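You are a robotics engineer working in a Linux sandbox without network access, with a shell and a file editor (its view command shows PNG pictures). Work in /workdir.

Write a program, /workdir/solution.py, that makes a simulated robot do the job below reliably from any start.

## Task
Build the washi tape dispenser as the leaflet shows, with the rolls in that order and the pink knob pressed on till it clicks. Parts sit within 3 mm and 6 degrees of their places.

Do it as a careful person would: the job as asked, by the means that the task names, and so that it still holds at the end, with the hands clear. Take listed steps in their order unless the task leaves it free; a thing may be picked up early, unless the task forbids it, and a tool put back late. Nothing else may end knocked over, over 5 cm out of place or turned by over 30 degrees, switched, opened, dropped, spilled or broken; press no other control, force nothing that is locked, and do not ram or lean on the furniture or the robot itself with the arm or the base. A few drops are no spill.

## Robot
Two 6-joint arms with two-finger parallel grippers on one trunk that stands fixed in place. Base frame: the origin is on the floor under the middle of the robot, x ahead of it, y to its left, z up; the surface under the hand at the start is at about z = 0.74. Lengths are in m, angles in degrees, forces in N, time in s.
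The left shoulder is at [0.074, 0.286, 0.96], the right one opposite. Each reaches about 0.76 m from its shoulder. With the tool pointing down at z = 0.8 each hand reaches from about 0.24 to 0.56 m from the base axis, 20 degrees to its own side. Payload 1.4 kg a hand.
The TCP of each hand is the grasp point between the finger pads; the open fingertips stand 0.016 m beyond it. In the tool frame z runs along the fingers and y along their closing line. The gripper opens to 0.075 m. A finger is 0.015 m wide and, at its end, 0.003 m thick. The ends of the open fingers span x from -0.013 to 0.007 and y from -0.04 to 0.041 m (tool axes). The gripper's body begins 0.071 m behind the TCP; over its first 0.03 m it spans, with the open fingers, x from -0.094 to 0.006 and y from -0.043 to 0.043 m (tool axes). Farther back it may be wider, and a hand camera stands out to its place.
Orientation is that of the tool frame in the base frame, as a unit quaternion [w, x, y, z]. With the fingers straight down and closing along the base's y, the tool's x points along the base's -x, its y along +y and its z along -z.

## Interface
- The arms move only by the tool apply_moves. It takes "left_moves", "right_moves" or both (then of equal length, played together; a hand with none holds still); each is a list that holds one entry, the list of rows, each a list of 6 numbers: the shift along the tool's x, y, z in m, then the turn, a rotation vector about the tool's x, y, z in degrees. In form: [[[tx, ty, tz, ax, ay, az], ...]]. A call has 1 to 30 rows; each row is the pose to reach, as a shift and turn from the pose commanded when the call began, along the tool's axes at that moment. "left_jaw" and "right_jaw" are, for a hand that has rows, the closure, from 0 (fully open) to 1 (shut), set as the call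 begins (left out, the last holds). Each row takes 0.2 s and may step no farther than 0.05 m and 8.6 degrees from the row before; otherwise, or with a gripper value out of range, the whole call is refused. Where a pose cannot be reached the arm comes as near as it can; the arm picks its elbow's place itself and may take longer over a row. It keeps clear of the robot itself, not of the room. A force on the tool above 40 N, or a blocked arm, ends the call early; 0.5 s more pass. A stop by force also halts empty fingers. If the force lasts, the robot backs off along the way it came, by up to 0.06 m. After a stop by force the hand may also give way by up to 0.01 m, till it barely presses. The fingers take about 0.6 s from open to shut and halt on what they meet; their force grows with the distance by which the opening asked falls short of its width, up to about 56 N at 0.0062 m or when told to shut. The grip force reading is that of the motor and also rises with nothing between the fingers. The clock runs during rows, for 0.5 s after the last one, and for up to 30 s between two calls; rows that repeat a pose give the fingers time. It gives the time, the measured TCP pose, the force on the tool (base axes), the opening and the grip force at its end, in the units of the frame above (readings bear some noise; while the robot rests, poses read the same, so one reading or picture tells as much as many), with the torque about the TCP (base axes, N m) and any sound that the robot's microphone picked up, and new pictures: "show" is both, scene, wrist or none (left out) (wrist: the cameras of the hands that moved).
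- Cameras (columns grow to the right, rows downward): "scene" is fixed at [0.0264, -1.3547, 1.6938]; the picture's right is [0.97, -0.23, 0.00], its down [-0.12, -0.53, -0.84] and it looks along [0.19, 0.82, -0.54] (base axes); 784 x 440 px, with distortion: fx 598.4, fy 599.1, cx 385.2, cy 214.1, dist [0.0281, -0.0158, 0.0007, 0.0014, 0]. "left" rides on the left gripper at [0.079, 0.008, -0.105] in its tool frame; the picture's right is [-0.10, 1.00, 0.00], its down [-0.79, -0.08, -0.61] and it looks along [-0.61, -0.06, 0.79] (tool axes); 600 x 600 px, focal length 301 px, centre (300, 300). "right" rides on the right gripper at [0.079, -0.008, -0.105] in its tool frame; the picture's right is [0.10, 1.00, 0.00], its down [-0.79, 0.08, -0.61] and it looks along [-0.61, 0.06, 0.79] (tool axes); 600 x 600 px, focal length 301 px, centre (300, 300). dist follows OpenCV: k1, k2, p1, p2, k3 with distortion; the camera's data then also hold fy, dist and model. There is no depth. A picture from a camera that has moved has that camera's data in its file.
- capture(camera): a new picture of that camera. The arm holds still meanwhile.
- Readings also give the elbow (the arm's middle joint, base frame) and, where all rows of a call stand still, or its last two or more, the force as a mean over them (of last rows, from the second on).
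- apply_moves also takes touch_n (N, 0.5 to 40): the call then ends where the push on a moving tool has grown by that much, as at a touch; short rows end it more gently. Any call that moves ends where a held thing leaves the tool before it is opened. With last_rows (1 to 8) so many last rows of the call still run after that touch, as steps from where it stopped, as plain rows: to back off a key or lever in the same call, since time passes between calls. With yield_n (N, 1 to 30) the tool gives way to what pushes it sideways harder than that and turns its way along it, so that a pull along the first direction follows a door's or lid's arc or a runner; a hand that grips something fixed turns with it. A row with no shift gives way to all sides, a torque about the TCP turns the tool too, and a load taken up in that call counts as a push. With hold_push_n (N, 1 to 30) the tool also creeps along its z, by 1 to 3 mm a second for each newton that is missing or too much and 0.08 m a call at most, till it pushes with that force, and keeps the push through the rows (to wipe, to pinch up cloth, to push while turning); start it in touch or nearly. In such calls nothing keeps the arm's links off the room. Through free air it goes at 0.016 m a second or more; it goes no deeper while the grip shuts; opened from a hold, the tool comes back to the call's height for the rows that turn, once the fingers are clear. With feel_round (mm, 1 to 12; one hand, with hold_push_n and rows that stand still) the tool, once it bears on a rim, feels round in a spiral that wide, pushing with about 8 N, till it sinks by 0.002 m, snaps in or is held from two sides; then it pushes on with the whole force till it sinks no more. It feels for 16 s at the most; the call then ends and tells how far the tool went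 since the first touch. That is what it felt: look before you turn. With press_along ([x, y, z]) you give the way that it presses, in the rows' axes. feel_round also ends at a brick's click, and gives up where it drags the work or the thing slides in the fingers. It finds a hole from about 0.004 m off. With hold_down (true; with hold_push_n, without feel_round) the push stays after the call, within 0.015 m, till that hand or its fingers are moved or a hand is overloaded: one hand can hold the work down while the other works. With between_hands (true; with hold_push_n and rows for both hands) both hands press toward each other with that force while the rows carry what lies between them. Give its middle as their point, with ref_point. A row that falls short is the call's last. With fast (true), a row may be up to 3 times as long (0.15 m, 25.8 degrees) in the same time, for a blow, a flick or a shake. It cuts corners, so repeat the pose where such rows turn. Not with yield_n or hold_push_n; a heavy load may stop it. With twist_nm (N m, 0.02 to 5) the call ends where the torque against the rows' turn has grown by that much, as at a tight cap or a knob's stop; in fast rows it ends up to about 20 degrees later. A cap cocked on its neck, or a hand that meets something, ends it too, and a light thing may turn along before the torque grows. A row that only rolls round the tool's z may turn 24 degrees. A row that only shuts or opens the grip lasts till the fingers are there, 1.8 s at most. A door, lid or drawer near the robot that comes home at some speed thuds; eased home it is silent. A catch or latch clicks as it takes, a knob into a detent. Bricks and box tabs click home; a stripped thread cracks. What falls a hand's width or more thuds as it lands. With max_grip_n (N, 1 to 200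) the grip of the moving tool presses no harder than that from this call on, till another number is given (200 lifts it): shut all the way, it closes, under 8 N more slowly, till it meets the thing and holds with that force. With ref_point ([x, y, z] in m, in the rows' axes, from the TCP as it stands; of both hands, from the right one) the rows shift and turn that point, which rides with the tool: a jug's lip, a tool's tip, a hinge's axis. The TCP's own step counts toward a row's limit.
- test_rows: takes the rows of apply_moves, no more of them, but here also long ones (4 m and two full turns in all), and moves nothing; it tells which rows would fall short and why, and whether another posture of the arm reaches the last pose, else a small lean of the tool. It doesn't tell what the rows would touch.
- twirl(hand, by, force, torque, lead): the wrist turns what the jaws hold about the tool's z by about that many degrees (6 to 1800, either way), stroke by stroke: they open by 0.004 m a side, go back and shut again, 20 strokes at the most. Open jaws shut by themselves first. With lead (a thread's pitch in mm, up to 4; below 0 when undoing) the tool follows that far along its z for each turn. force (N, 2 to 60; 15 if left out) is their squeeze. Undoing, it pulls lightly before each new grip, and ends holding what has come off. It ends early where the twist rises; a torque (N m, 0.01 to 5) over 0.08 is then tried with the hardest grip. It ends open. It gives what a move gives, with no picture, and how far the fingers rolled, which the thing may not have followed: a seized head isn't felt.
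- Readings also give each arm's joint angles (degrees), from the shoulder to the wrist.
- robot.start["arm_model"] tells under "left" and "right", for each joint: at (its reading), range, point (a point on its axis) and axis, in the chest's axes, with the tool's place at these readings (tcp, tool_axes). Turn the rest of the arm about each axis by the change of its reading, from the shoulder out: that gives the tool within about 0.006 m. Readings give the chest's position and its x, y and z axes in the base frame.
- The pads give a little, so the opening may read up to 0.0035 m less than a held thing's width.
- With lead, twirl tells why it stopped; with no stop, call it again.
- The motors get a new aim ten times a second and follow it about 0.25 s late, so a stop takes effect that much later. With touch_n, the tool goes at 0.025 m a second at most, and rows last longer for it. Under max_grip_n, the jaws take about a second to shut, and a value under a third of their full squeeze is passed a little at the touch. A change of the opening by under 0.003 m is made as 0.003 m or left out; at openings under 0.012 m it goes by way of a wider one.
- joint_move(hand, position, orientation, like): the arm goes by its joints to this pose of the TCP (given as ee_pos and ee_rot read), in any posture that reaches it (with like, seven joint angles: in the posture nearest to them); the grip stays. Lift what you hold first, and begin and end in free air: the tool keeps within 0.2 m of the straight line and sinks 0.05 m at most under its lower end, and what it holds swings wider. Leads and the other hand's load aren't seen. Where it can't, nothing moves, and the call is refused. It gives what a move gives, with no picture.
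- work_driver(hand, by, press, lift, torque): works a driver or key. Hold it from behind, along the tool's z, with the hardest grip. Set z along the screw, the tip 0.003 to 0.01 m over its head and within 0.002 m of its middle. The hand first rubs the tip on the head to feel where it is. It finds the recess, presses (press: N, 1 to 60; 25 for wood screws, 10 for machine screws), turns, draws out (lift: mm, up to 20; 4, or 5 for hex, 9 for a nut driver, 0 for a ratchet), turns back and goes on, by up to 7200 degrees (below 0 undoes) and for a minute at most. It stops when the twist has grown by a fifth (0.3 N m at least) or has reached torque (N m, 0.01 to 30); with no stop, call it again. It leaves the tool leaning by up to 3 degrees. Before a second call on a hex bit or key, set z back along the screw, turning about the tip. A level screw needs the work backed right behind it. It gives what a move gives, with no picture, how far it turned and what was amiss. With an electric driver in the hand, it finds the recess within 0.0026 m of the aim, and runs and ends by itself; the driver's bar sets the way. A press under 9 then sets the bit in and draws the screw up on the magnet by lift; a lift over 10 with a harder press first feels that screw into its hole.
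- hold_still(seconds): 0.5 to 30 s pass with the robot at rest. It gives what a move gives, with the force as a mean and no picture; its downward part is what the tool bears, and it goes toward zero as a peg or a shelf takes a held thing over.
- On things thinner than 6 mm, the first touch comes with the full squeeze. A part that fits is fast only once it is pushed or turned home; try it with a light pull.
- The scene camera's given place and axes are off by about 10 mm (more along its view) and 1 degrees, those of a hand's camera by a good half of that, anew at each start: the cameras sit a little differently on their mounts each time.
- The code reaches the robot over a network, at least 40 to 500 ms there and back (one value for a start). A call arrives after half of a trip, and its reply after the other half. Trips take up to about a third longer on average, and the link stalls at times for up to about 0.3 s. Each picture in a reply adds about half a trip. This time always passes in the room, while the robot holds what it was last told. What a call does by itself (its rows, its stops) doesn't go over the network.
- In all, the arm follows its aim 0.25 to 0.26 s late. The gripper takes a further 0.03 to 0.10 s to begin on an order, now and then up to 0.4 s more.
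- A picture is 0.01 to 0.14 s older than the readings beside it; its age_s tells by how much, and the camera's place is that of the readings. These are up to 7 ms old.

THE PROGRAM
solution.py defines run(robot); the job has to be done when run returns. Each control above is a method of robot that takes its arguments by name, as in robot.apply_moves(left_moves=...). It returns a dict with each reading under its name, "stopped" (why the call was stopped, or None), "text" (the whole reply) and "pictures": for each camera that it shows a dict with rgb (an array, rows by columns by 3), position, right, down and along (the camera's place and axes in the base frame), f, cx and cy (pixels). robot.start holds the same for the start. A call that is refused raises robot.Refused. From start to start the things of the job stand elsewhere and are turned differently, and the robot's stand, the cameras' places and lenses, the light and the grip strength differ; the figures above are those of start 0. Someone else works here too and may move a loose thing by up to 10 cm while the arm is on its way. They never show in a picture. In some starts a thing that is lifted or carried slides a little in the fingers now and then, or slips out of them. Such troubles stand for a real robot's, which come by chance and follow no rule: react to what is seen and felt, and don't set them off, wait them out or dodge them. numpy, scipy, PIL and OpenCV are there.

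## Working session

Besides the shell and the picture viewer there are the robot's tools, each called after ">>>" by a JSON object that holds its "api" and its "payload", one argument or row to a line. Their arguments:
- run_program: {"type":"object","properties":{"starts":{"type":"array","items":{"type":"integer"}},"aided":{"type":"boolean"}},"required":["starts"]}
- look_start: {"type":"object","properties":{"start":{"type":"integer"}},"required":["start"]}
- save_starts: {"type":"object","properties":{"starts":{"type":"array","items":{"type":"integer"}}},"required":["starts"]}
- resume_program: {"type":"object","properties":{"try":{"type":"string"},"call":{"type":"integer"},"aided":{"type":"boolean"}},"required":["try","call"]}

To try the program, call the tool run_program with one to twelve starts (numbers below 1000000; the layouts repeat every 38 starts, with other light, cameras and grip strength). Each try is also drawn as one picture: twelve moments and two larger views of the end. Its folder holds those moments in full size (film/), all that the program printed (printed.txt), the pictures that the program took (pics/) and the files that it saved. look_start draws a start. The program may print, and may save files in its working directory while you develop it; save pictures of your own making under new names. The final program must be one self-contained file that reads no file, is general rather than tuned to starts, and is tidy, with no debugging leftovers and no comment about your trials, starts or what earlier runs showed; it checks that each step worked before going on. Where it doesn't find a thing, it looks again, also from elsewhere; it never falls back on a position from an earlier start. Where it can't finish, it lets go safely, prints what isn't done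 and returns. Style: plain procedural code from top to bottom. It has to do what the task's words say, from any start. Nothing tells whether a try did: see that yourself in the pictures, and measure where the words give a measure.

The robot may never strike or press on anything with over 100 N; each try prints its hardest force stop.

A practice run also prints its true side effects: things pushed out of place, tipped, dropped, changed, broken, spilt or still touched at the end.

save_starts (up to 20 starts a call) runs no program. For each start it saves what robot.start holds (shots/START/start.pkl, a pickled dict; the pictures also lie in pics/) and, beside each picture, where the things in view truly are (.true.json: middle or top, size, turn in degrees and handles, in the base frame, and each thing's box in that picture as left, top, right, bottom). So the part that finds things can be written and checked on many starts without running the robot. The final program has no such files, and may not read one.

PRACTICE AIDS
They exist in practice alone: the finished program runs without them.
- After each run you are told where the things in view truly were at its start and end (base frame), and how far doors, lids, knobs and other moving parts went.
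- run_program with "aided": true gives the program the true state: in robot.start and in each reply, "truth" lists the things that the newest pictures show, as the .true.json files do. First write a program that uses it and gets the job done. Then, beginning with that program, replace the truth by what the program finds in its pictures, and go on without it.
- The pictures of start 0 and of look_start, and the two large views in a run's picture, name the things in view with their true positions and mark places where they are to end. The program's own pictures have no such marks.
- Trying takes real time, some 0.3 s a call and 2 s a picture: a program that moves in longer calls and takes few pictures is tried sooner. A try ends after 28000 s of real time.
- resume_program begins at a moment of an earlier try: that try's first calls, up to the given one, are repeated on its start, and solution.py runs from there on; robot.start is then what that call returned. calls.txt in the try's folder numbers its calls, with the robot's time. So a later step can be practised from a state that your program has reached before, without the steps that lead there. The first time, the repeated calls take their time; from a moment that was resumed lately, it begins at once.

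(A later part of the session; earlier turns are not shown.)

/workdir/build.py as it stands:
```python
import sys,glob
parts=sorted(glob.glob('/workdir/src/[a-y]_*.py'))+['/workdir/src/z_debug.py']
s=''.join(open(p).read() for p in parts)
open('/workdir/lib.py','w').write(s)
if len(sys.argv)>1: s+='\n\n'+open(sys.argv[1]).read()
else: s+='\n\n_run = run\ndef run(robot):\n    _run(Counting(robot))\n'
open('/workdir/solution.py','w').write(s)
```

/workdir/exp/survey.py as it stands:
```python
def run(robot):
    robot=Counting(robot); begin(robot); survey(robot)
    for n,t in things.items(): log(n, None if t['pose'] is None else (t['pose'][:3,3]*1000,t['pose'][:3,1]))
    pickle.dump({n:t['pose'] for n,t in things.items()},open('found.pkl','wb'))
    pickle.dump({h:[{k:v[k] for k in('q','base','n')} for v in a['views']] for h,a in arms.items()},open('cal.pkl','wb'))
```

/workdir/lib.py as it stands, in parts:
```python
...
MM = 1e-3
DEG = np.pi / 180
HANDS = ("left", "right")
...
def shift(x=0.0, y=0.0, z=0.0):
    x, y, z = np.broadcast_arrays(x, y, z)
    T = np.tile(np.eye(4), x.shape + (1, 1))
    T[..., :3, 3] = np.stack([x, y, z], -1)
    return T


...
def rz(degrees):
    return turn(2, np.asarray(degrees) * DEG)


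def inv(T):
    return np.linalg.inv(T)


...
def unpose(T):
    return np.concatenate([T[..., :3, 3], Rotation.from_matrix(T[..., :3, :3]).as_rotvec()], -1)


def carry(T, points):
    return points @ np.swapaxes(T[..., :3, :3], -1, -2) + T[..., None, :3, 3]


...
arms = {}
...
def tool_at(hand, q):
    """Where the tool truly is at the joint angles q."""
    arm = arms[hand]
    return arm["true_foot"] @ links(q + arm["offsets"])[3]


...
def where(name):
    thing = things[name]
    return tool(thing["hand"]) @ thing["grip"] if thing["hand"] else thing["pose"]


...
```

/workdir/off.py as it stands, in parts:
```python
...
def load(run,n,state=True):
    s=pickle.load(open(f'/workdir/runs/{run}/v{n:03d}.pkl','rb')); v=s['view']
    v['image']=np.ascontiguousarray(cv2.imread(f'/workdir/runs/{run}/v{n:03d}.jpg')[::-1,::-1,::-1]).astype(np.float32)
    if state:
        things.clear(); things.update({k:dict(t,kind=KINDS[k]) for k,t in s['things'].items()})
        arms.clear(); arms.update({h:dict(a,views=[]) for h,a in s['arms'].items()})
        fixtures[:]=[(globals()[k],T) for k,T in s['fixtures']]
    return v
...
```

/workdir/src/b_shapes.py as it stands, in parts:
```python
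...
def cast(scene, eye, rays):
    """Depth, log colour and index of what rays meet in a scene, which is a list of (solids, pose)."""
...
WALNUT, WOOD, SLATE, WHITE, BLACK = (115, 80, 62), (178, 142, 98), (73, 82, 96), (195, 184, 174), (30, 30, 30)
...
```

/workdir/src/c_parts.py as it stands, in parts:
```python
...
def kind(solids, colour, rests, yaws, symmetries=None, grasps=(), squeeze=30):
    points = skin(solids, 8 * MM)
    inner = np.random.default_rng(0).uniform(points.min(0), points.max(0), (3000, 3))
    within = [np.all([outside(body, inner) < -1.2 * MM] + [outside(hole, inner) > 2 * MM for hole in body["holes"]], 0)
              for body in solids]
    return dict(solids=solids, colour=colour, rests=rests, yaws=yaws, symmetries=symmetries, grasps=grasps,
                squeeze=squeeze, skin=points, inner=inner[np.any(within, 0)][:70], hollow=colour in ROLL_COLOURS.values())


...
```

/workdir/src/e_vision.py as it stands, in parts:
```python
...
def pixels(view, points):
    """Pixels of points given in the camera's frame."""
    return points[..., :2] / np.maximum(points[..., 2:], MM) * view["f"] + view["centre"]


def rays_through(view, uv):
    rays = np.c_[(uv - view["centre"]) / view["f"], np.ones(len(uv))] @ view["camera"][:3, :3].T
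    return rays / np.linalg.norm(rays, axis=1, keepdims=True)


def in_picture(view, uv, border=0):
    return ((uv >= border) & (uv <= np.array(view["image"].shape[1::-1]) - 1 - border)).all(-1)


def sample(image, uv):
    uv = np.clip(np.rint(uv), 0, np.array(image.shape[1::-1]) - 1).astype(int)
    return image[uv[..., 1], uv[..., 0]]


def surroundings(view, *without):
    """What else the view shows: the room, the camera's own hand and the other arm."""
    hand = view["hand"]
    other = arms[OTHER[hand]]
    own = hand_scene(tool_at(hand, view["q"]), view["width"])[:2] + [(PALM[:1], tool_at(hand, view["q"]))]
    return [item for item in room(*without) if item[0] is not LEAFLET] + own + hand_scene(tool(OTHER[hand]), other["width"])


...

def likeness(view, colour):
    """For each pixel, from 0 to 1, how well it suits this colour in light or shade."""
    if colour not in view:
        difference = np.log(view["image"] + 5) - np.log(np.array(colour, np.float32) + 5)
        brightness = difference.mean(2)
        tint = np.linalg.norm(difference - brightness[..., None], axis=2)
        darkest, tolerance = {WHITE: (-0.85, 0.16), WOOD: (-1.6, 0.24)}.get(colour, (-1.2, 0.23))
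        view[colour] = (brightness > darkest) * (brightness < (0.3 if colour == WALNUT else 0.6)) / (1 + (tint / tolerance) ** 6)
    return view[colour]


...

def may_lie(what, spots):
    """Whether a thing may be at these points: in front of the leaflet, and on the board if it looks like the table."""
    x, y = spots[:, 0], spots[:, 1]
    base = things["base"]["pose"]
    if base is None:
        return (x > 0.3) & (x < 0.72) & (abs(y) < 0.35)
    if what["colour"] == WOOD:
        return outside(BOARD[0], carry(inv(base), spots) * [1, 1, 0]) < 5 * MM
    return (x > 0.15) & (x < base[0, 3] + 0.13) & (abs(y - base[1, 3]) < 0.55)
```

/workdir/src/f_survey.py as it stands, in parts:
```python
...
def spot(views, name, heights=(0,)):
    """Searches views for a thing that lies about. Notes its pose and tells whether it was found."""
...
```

View /workdir/v/m.jpg

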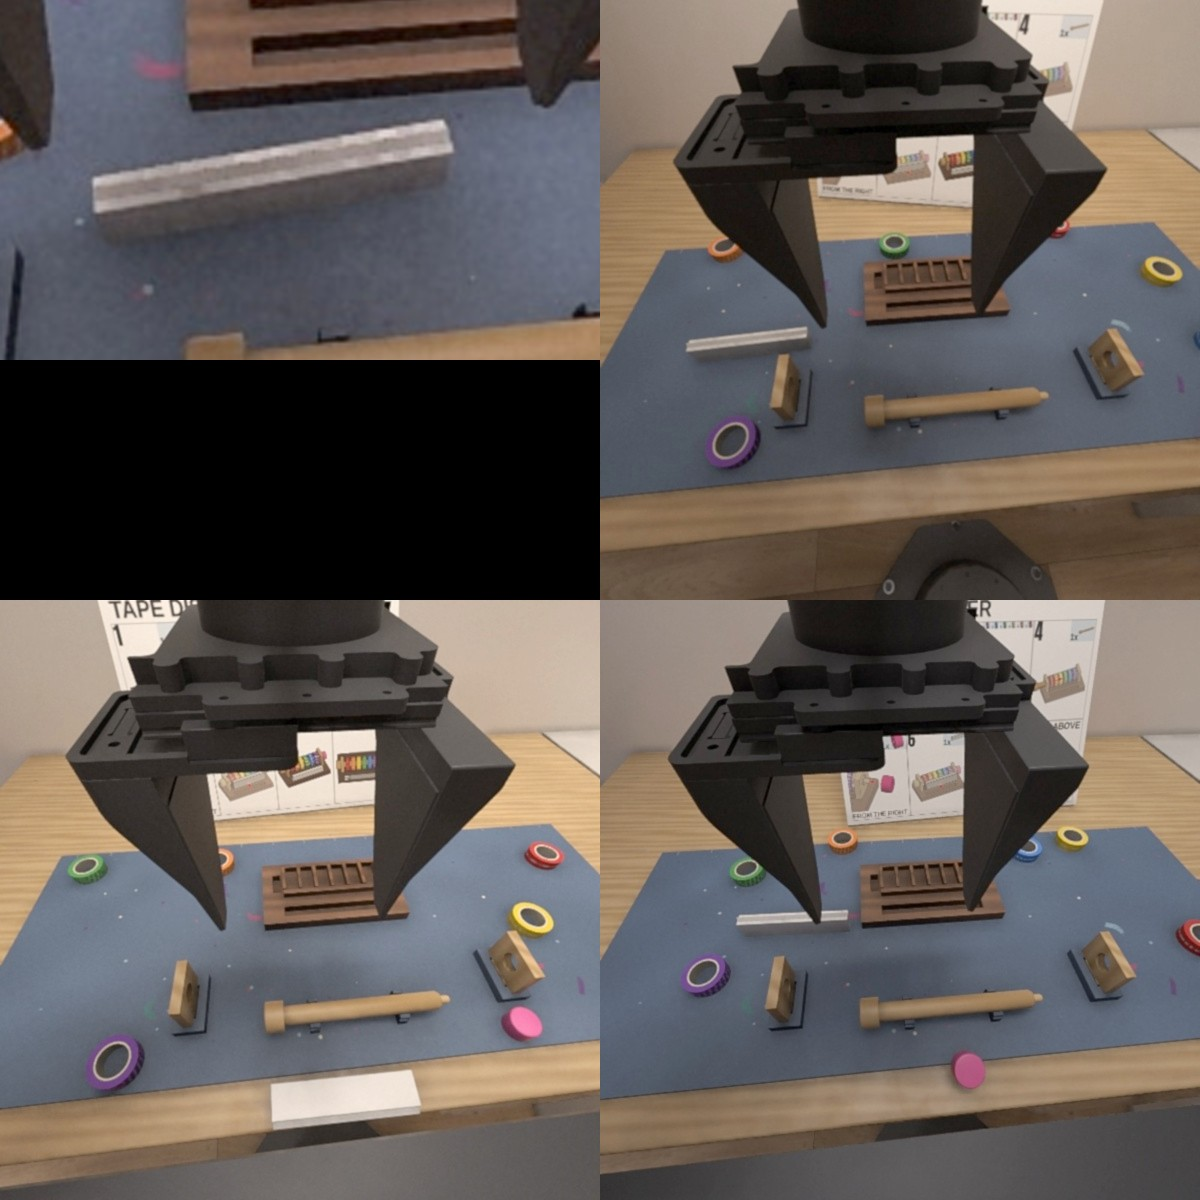

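```bash
cd /workdir && python3 - <<'E'
import re
p='src/e_vision.py'; s=open(p).read()
a=s.index('def likeness'); b=s.index('def may_lie')
s=s[:a]+'''def levels(view):
    """The picture's log colours, with its colour cast taken out by the board's known colour."""
    if "levels" not in view:
        level = np.log(view["image"] + 5)
        uv = np.mgrid[10:600:20, 10:600:20].reshape(2, -1).T
        on_board = abs(cast(surroundings(view), view["camera"][:3, 3], rays_through(view, uv))[1] - np.log(SLATE)).max(1) < 0.01
        if on_board.sum() > 40:
            off = np.median(sample(level, uv[on_board]) - np.log(np.array(SLATE) + 5), 0)
            level -= np.clip(off - off.mean(), -0.1, 0.1).astype(np.float32)
        view["levels"] = level
    return view["levels"]


def likeness(view, colour):
    """For each pixel, from 0 to 1, how well it suits this colour in light or shade."""
    if colour not in view:
        own = np.log(np.array(colour, np.float32) + 5)
        strength = np.linalg.norm(own - own.mean())
        hue = (own - own.mean()) / strength
        difference = levels(view) - own
        brightness = difference.mean(2)
        along, across = difference @ hue, difference @ np.cross(hue, np.ones(3, np.float32) / 3**0.5)
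        tint = (along / max(0.16, 0.42 * strength)) ** 2 + (across / 0.17) ** 2
        darkest = {WHITE: -0.85, WOOD: -1.6}.get(colour, -1.3)
        view[colour] = (brightness > darkest) * (brightness < (0.3 if colour == WALNUT else 0.6)) / (1 + tint**3)
    return view[colour]


def coloured(view, what, T, others):
    """The share of the thing that is in sight, and how well that part has its colour."""
    uv = pixels(view, carry(inv(view["camera"]) @ T, what["inner"][:150]))
    rays = rays_through(view, uv)
    _, colour, owner = cast([(what["solids"], T)] + others, view["camera"][:3, 3], rays)
    tint = colour - np.log(what["colour"])
    seen = in_picture(view, uv) & (owner == 0)
    own = seen & (np.ptp(tint, axis=1) < 0.01)
    if own.sum() < 6:
        return seen.mean(), 0.0
    return seen.mean(), np.average(sample(likeness(view, what["colour"]), uv[own]), weights=np.exp(3 * tint[own, 0]))


def guesses(view, what, rest, yaws, count):
    """Scores and poses, best first, at which the outline of a resting thing would enclose its colour in the picture."""
    match, eye = likeness(view, what["colour"]), view["camera"][:3, 3]
    size = what["inner"].std(0).max()
    stride = 3 if size < 0.04 else 4
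    near = cv2.blur(match, (9, 9)) > 0.2
    if what["hollow"]:
        near = cv2.morphologyEx(near.astype(np.uint8), cv2.MORPH_CLOSE, np.ones((91, 91), np.uint8)) > 0
    uv = np.argwhere(cv2.dilate(near.astype(np.uint8), np.ones((11, 11), np.uint8))[::stride, ::stride])[:, ::-1] * stride
    rays = rays_through(view, uv)
    rays = rays[rays[:, 2] < -0.25]
    spots = eye + rays * ((rest[2, 3] - eye[2]) / rays[:, 2:])
    spots = spots[may_lie(what, spots)]
    spots = spots[::len(spots) // 4000 + 1]
    heights = what["inner"] @ rest[2, :3]
    probes = what["inner"][heights > (np.percentile(heights, 75) if what["hollow"] or what["colour"] == WHITE else -1)][:60]
    around = np.array([np.cos(np.arange(16) * np.pi / 8), np.sin(np.arange(16) * np.pi / 8)])
    corners = np.vstack([body["corners"] for body in what["solids"]])
    to_camera, found, chosen = inv(view["camera"]), [], []
    centres = carry(to_camera, spots)[:, None]
    for turned in rz(yaws) @ rest:
        R = to_camera[:3, :3] @ turned[:3, :3]
        score = sample(match, pixels(view, centres + probes @ R.T)).mean(1)
        likely = np.flatnonzero(score > 0.4)
        rim = pixels(view, centres[likely] + corners @ R.T)
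        ring = np.take_along_axis(rim, (rim @ around).argmax(1)[..., None], 1) + 3.5 * around.T
        score = score[likely] - 0.8 * np.where(in_picture(view, ring), sample(match, ring), 0.5).mean(1)
        found += [(score[k], shift(*(spots[likely[k]] - turned[:3, 3])) @ turned) for k in np.argsort(-score)[:30]]
    for score, T in sorted(found, key=lambda item: -item[0]):
        if score > 0.35 and len(chosen) < count and all(np.linalg.norm((T - U)[:3, 3]) > 2 * size for _, U in chosen):
            chosen.append((score, T))
    return chosen


'''+s[b:]
open(p,'w').write(s)
p='src/c_parts.py'; s=open(p).read()
s=s.replace('inner[np.any(within, 0)][:70]','inner[np.any(within, 0)][:240]')
open(p,'w').write(s)
E
python3 build.py exp/survey.py; cat > /tmp/t.py <<'E'
exec(open('/workdir/off.py').read())
import glob
L=pickle.load(open('layouts.pkl','rb'))
for run in ['010_start0','010_start6','010_start7','010_start14','010_start18','010_start29']:
    N=len(glob.glob(f'runs/{run}/v*.pkl'))
    load(run,N-1); 
    vs=[load(run,n,False) for n in [7,8,9]+list(range(17,N))]
    for v in vs: v["camera"] = tool_at(v["hand"], v["q"]) @ arms[v["hand"]]["mount"]
    t0=time.time(); out=[]
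    def log(*a):
        if a[0]=='spot': out.append(f"{a[1]}:{a[2]:.2f}")
    for name in list(things)[1:]: spot(vs,name)
    print(run,N,out,time.time()-t0)
E
python3 /tmp/t.py; grep -n "base view\|calibrated" runs/010_start7/log.txt | tail -8; python3 show.py 010_start7 3 0.7 14 15 16
```

```text
010_start0 20 ['dowel:0.90', 'left cheek:0.86', 'right cheek:0.83', 'bar:0.88', 'knob:0.86', 'red:0.94', 'orange:0.91', 'yellow:0.93', 'green:0.94', 'blue:0.98', 'purple:0.98'] 8.673646211624146
010_start6 20 ['dowel:0.89', 'left cheek:0.90', 'right cheek:0.82', 'bar:0.97', 'knob:1.00', 'red:0.98', 'orange:0.98', 'yellow:0.94', 'green:0.94', 'blue:0.98', 'purple:0.89'] 11.123512983322144
010_start7 20 ['dowel:0.94', 'left cheek:0.81', 'right cheek:0.80', 'bar:0.88', 'knob:1.00', 'red:0.89', 'orange:0.90', 'yellow:0.91', 'green:0.98', 'blue:0.91', 'purple:0.94'] 10.598999500274658
010_start14 18 ['dowel:0.85', 'left cheek:0.83', 'right cheek:0.81', 'bar:0.92', 'knob:0.88', 'red:0.93', 'orange:0.92', 'yellow:0.92', 'green:0.92', 'blue:0.90', 'purple:0.91'] 6.45173192024231
010_start18 20 ['dowel:0.91', 'left cheek:0.84', 'right cheek:0.82', 'bar:0.88', 'knob:0.90', 'red:0.91', 'orange:0.89', 'yellow:0.93', 'green:0.94', 'blue:0.99', 'purple:0.93'] 8.963673830032349
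010_start29 18 ['dowel:0.87', 'left cheek:0.86', 'right cheek:0.82', 'bar:0.87', 'knob:1.00', 'red:1.00', 'orange:0.88', 'yellow:0.91', 'green:0.93', 'blue:0.92', 'purple:0.95'] 5.5447728633880615
38:[32 47s 41r] calibrated 0.6 [517.28 -76.88 746.  ]
40:[34 50s 44r] base view 1.0
41:[34 50s 44r] calibrated 0.59 [517.06 -76.99 746.  ]
43:[36 53s 47r] base view 0.98
44:[36 53s 47r] calibrated 1.93 [522.65 -68.27 746.  ]
46:[38 56s 50r] base view 1.0
47:[38 56s 51r] calibrated 2.57 [520.78 -71.59 746.  ]
49:[38 56s 51r] calibrated 2.6 [520.5 -72.1 746. ]
```

View /workdir/v/m.jpg

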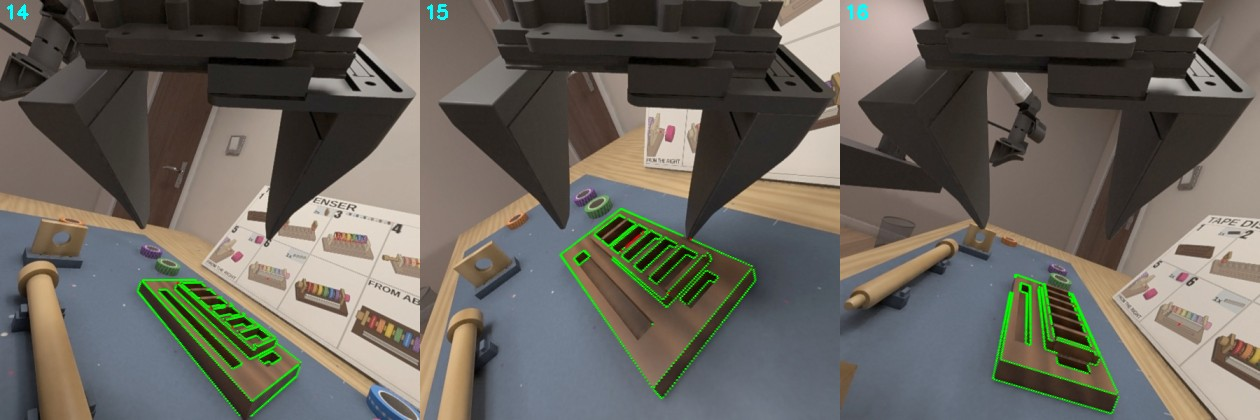

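```bash
cd /workdir && ls runs/010_start7 | grep -v '^v0' ; cat > /tmp/t.py <<'E'
exec(open('/workdir/off.py').read())
cal=pickle.load(open('runs/010_start7/cal.pkl','rb'))
load('010_start7',15)
for h in HANDS:
    for v in cal[h]:
        T=tool_at(h,v['q'])@arms[h]['mount']@v['base']; print(h,v['n'],unpose(T)/([MM]*3+[DEG]*3))
L=pickle.load(open('layouts.pkl','rb')); print(type(L)); print(L[7])
E
python3 /tmp/t.py | cut -c1-600
```

```text
cal.pkl
calls.txt
film
film.png
found.pkl
log.txt
pics
printed.txt
solution.py
left 0 [518.26 -76.55 743.48  -0.21  -0.12  -0.95]
left 1 [516.74 -76.98 746.48   0.05   0.32  -0.87]
left 2 [515.65 -77.53 745.95  -0.04  -0.06  -1.12]
left 3 [517.68 -77.67 746.8    0.21  -0.12  -0.98]
left 4 [517.31 -76.77 745.8    0.04   0.01  -0.59]
left 5 [516.68 -76.47 746.33  -0.32  -0.07  -1.01]
left 6 [517.06 -76.97 746.25  -0.06   0.06  -0.78]
right 10 [517.6  -76.75 745.45   0.17   0.07  -0.87]
right 11 [517.14 -76.81 746.23   0.02   0.3   -0.94]
right 12 [516.87 -77.49 746.43  -0.02  -0.01  -0.82]
right 13 [516.73 -76.25 746.09  -0.01  -0.19  -1.02]
right 14 [516.96 -77.63 745.81  -0.04  -0.15  -0.86]
right 15 [539.01 -72.8  764.21   1.41  -3.42  -0.78]
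right 16 [517.19 -78.81 745.42  -0.01   0.19  -0.58]
<class 'dict'>
[{'name': 'dispenser cheek', 'centre': [0.39, 0.1, 0.773], 'size': [0.01, 0.052, 0.053], 'yaw': -90.0, 'tilt': 0, 'foot_top_z': [0.747, 0.8], 'box': [25, 249, 82, 308]}, {'name': 'dispenser cheek', 'centre': [0.39, -0.24, 0.773], 'size': [0.01, 0.052, 0.053], 'yaw': -90.0, 'tilt': 0, 'foot_top_z': [0.747, 0.8]}, {'name': 'patterned roll', 'centre': [0.372, -0.403, 0.753], 'size': [0.045, 0.045, 0.015], 'yaw': -40.0, 'tilt': 0, 'foot_top_z': [0.746, 0.761]}, {'name': 'patterned roll', 'centre': [0.442, 0.281, 0.753], 'size': [0.045, 0.045, 0.015], 'yaw': 93.0, 'tilt': 0, 'foot_top_z': [0.746, 0
```

```bash
cd /workdir && cat > /tmp/t.py <<'E'
exec(open('/workdir/off.py').read())
for n in (13,14,15,16):
    v=load('010_start7',n); a=arms['right']; print(n,a['motors']/DEG,(a['aim']-a['motors'])/DEG,a['force'])
E
python3 /tmp/t.py; sed -n 30,40p runs/010_start7/calls.txt | cut -c1-200; ls runs/010_start7/pics | head -50 | tr '\n' ' '; cat runs/010_start7/pics/*36*right.json
```

```text
13 [ 50.59   9.2  129.12   1.08 -44.38 -62.29] [-0.26 -0.28  0.75 -0.76  0.66  0.17] [1.1 1.2 0. ]
14 [ 30.44  -2.7  148.09 -23.92  -0.78  19.19] [-0.12 -0.43  0.25 -0.    0.16  0.19] [-0.6  0.4 -1.4]
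15 [13.44 62.55 39.03 68.59 30.54 30.7 ] [-0.23  3.07 -4.91  2.95  0.35  0.58] [-5.8 -0.5 -1.4]
16 [  0.88  15.02 122.71   9.61  48.83  75.34] [-0.2  -0.76  0.59  0.09  0.56  0.5 ] [1.2 0.3 0.2]
30 44.6 s capture
31 46.7 s apply_moves
32 46.8 s capture
33 50.1 s apply_moves
34 50.1 s capture
35 52.9 s apply_moves
36 52.9 s capture
37 55.8 s apply_moves
38 55.9 s capture
39 60.6 s apply_moves
40 60.7 s capture
000_left.json 000_left.png 000_right.json 000_right.png 000_scene.json 000_scene.png 006_left.json 006_left.png 008_left.json 008_left.png 011_left.json 011_left.png 013_left.json 013_left.png 015_left.json 015_left.png 018_left.json 018_left.png 020_left.json 020_left.png 023_left.json 023_left.png 025_left.json 025_left.png 027_left.json 027_left.png 031_right.json 031_right.png 034_right.json 034_right.png 036_right.json 036_right.png 039_right.json 039_right.png 041_right.json 041_right.png 044_right.json 044_right.png 046_right.json 046_right.png 049_right.json 049_right.png 051_right.json 051_right.png 053_right.json 053_right.png {"position": [0.3085, 0.0957, 0.9092], "right": [0.5722, 0.82, -0.0118], "down": [0.0358, -0.0106, 0.9993], "along": [0.8194, -0.5723, -0.0353], "f": 301.3, "cx": 300.0, "cy": 300.0, "age_s": 0.089}
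```

```bash
cd /workdir && python3 - <<'E'
import pickle
L=pickle.load(open('layouts.pkl','rb'))
for k in sorted(L):
    b=[t for t in L[k] if t['name']=='dispenser base'][0]['centre']
    s=f"{k} base {b[0]:.3f},{b[1]:.2f} "
    for t in L[k]:
        c=t['centre']
        if t['name'] in('patterned roll','end knob','tear bar'):
            s+=f"{t['name'].split()[1][0]}({c[0]*100:.0f},{c[1]*100:.0f}"+(f" y{t['yaw']:.0f}" if t['name']=='tear bar' else '')+(f" t{t['tilt']}" if t['tilt'] else '')+") "
    print(s)
E
```

```text
0 base 0.426,0.03 r(32,-29) r(54,15) r(51,-22) r(48,28) r(50,-13) r(32,30) b(38,20 y89) k(21,2 t20) 
1 base 0.526,0.08 r(32,-26) r(43,19) r(40,-15) r(37,32) r(57,-19) r(55,40) b(42,8 y-90) k(63,0) 
2 base 0.476,0.08 r(56,-6) r(26,30 t12) r(43,-8) r(46,44) r(58,20) r(54,40) b(38,8 y-90) k(57,-21) 
3 base 0.526,-0.02 r(63,-30) r(55,13) r(45,-33) r(62,20) r(47,-18) r(64,9) b(54,-19 y-100) k(37,-32) Traceback (most recent call last):
  File "<stdin>", line 4, in <module>
IndexError: list index out of range
```

```bash
cd /workdir && python3 - <<'E'
import pickle
L=pickle.load(open('layouts.pkl','rb'))
for k in sorted(L):
    d=[t for t in L[k] if t['name']=='dowel']
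    b=[t['centre'] for t in L[k] if t['name']=='dispenser base'] or [[d[0]['centre'][0]+.163,d[0]['centre'][1]]]
    b=b[0]
    s=f"{k} base {b[0]:.3f},{b[1]:.2f} "
    for t in L[k]:
        c=t['centre']
        if t['name'] in('patterned roll','end knob','tear bar'):
            s+=f"{t['name'].split()[1][0]}({c[0]*100:.0f},{c[1]*100:.0f}"+(f" y{t['yaw']:.0f}" if t['name']=='tear bar' else '')+(f" t{t['tilt']}" if t['tilt'] else '')+") "
    print(s)
print([t for t in L[6] if t['name']=='tear bar'],[t for t in L[0] if t['name']=='tear bar'])
E
```

```text
0 base 0.426,0.03 r(32,-29) r(54,15) r(51,-22) r(48,28) r(50,-13) r(32,30) b(38,20 y89) k(21,2 t20) 
1 base 0.526,0.08 r(32,-26) r(43,19) r(40,-15) r(37,32) r(57,-19) r(55,40) b(42,8 y-90) k(63,0) 
2 base 0.476,0.08 r(56,-6) r(26,30 t12) r(43,-8) r(46,44) r(58,20) r(54,40) b(38,8 y-90) k(57,-21) 
3 base 0.526,-0.02 r(63,-30) r(55,13) r(45,-33) r(62,20) r(47,-18) r(64,9) b(54,-19 y-100) k(37,-32) 
4 base 0.576,-0.07 r(52,-34) r(41,26) r(63,-40) r(64,29) r(67,-6) r(37,13) b(37,-32 y51) k(37,-8) 
5 base 0.426,0.13 r(20,-14 t11) r(41,37) r(52,-4) r(52,24) r(54,-15) r(53,41) b(32,13 y-90) k(29,-13) 
6 base 0.426,-0.02 r(46,-35) r(50,14) r(35,-26) r(50,32) r(52,-15) r(24,21) b(19,1 y-91 t90) k(24,-18) 
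7 base 0.526,-0.07 r(37,-40) r(44,28) r(56,-41) r(57,9) r(64,-24) r(57,16) b(28,-19 y-109 t98) k(57,-24) 
8 base 0.576,0.13 r(64,-16) r(62,34) r(51,-20) r(39,39) r(41,-18) r(47,48) b(48,13 y-90) k(46,-0) 
9 base 0.526,-0.02 r(63,0) r(52,23) r(49,-30) r(51,32) r(31,4 t12) r(36,23) b(35,-15 y-168) k(62,-21) 
10 base 0.526,0.13 r(60,-14) r(52,27) r(47,-23) r(51,45) r(48,-5) r(64,33) b(37,-9 y173) k(62,0) 
11 base 0.476,0.08 r(26,-10 t11) r(43,31) r(32,-26) r(25,27 t10) r(57,-20) r(57,17) b(38,14 y113) k(47,-24) 
12 base 0.476,-0.02 r(54,-19) r(27,22) r(48,-26) r(51,23) r(40,-36) r(38,3) b(30,11 y-9) k(59,-9) 
13 base 0.426,-0.02 r(38,-17) r(42,28) r(37,-26) r(27,28) r(23,-24) r(54,16) b(53,-29 y16) k(34,-36) 
14 base 0.576,0.13 r(64,-20) r(53,30) r(64,-8) r(68,31) r(51,-7) r(40,38) b(48,19 y95) k(36,16 t22) 
15 base 0.476,0.08 r(49,-25) r(39,44) r(39,-24) r(42,31) r(55,-10) r(38,13) b(39,-5 y178) k(26,0 t18) 
16 base 0.526,0.03 r(55,-19) r(42,34) r(34,-31) r(62,-6) r(47,-25) r(51,33) b(42,8 y-105) k(34,-19) 
17 base 0.476,0.03 r(59,-18) r(35,36) r(53,-26) r(52,20) r(49,-17) r(50,40) b(22,-22 y63 t98) k(32,-32) 
18 base 0.476,0.08 r(59,-14) r(58,38) r(48,-25) r(56,12) r(36,-25) r(30,30) b(40,30 y93) k(26,-18 t23) 
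19 base 0.476,0.08 r(26,-23 t11) r(36,30) r(44,-22) r(44,22) r(55,-7) r(37,42) b(24,23 y96 t90) k(43,-4) 
20 base 0.476,0.03 r(52,-24) r(58,16) r(54,-32) r(51,33) r(31,-30) r(36,27) b(47,-14 y-147) k(57,-4) 
21 base 0.476,0.03 r(53,-22) r(48,17) r(38,-20) r(41,40) r(28,-25) r(27,20) b(58,21 y148) k(29,-19) 
22 base 0.476,0.03 r(54,-12) r(35,33) r(43,-31) r(58,16) r(36,-20) r(27,18) b(40,11 y93) k(30,-29) 
23 base 0.626,0.08 r(56,-19) r(56,45) r(62,-27) r(72,11) r(43,-17) r(74,30) b(52,16 y103) k(47,-23) 
24 base 0.576,0.13 r(69,-4) r(45,45) r(51,-20) r(66,41) r(66,-14) r(69,33) b(46,8 y88) k(38,-10) 
25 base 0.576,-0.07 r(68,-17) r(40,20) r(49,-39) r(44,28) r(63,-33) r(60,24) b(52,11 y119) k(51,-26) 
26 base 0.526,0.13 r(48,-9) r(46,37) r(63,-12) r(43,24) r(62,-2) r(56,48) b(30,16 y88) k(38,-20) 
27 base 0.476,0.08 r(49,-27) r(59,7) r(38,8) r(30,40) r(38,-28) r(30,31) b(58,23 y-32) k(55,-17) 
28 base 0.426,0.08 r(52,-18) r(44,42) r(32,-21) r(32,34) r(32,10) r(34,43) b(22,-19 y65) k(22,-7) 
29 base 0.626,-0.02 r(41,-32 t15) r(47,27) r(56,-23) r(74,25) r(52,8) r(62,28) b(74,8 y-71) k(55,-37) 
30 base 0.476,0.08 r(33,-5) r(39,44) r(42,-24) r(25,12 t11) r(27,-26) r(50,44) b(58,1 y-89) k(55,-10) 
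31 base 0.476,-0.07 r(41,-30) r(38,-1) r(44,-40) r(41,9) r(26,-34 t11) r(35,28) b(58,-9 y87) k(55,-24) 
32 base 0.476,-0.02 r(30,-38) r(27,24) r(44,-22) r(57,29) r(30,-26) r(57,2) b(49,11 y-11) k(59,-27) 
33 base 0.526,0.08 r(62,1) r(58,43) r(38,-21) r(49,37) r(58,-10) r(49,44) b(39,33 y56) k(45,-10) 
34 base 0.576,-0.02 r(61,-35) r(57,30) r(49,-38) r(56,12) r(35,-10 t10) r(41,20) b(54,-25 y142) k(63,-17) 
35 base 0.476,-0.02 r(34,-25) r(40,34) r(26,-29 t12) r(29,20) r(48,-35) r(38,25) b(52,10 y5) k(57,-23) 
36 base 0.476,-0.02 r(45,-37) r(46,15) r(55,-29) r(59,1) r(58,12) r(52,29) b(40,10 y93) k(27,-36) 
37 base 0.526,-0.02 r(55,-32) r(60,16) r(34,-29) r(35,29) r(55,-17) r(43,21) b(64,-8 y-108) k(61,-28) 
[{'name': 'tear bar', 'centre': [0.192, 0.006, 0.747], 'size': [0.13, 0.014, 0.033], 'yaw': -91.0, 'tilt': 90, 'foot_top_z': [0.74, 0.754], 'box': [159, 45, 318, 104]}] [{'name': 'tear bar', 'centre': [0.382, 0.202, 0.762], 'size': [0.13, 0.014, 0.033], 'yaw': 89.0, 'tilt': 0, 'foot_top_z': [0.746, 0.779], 'box': [342, 244, 449, 270]}]
```

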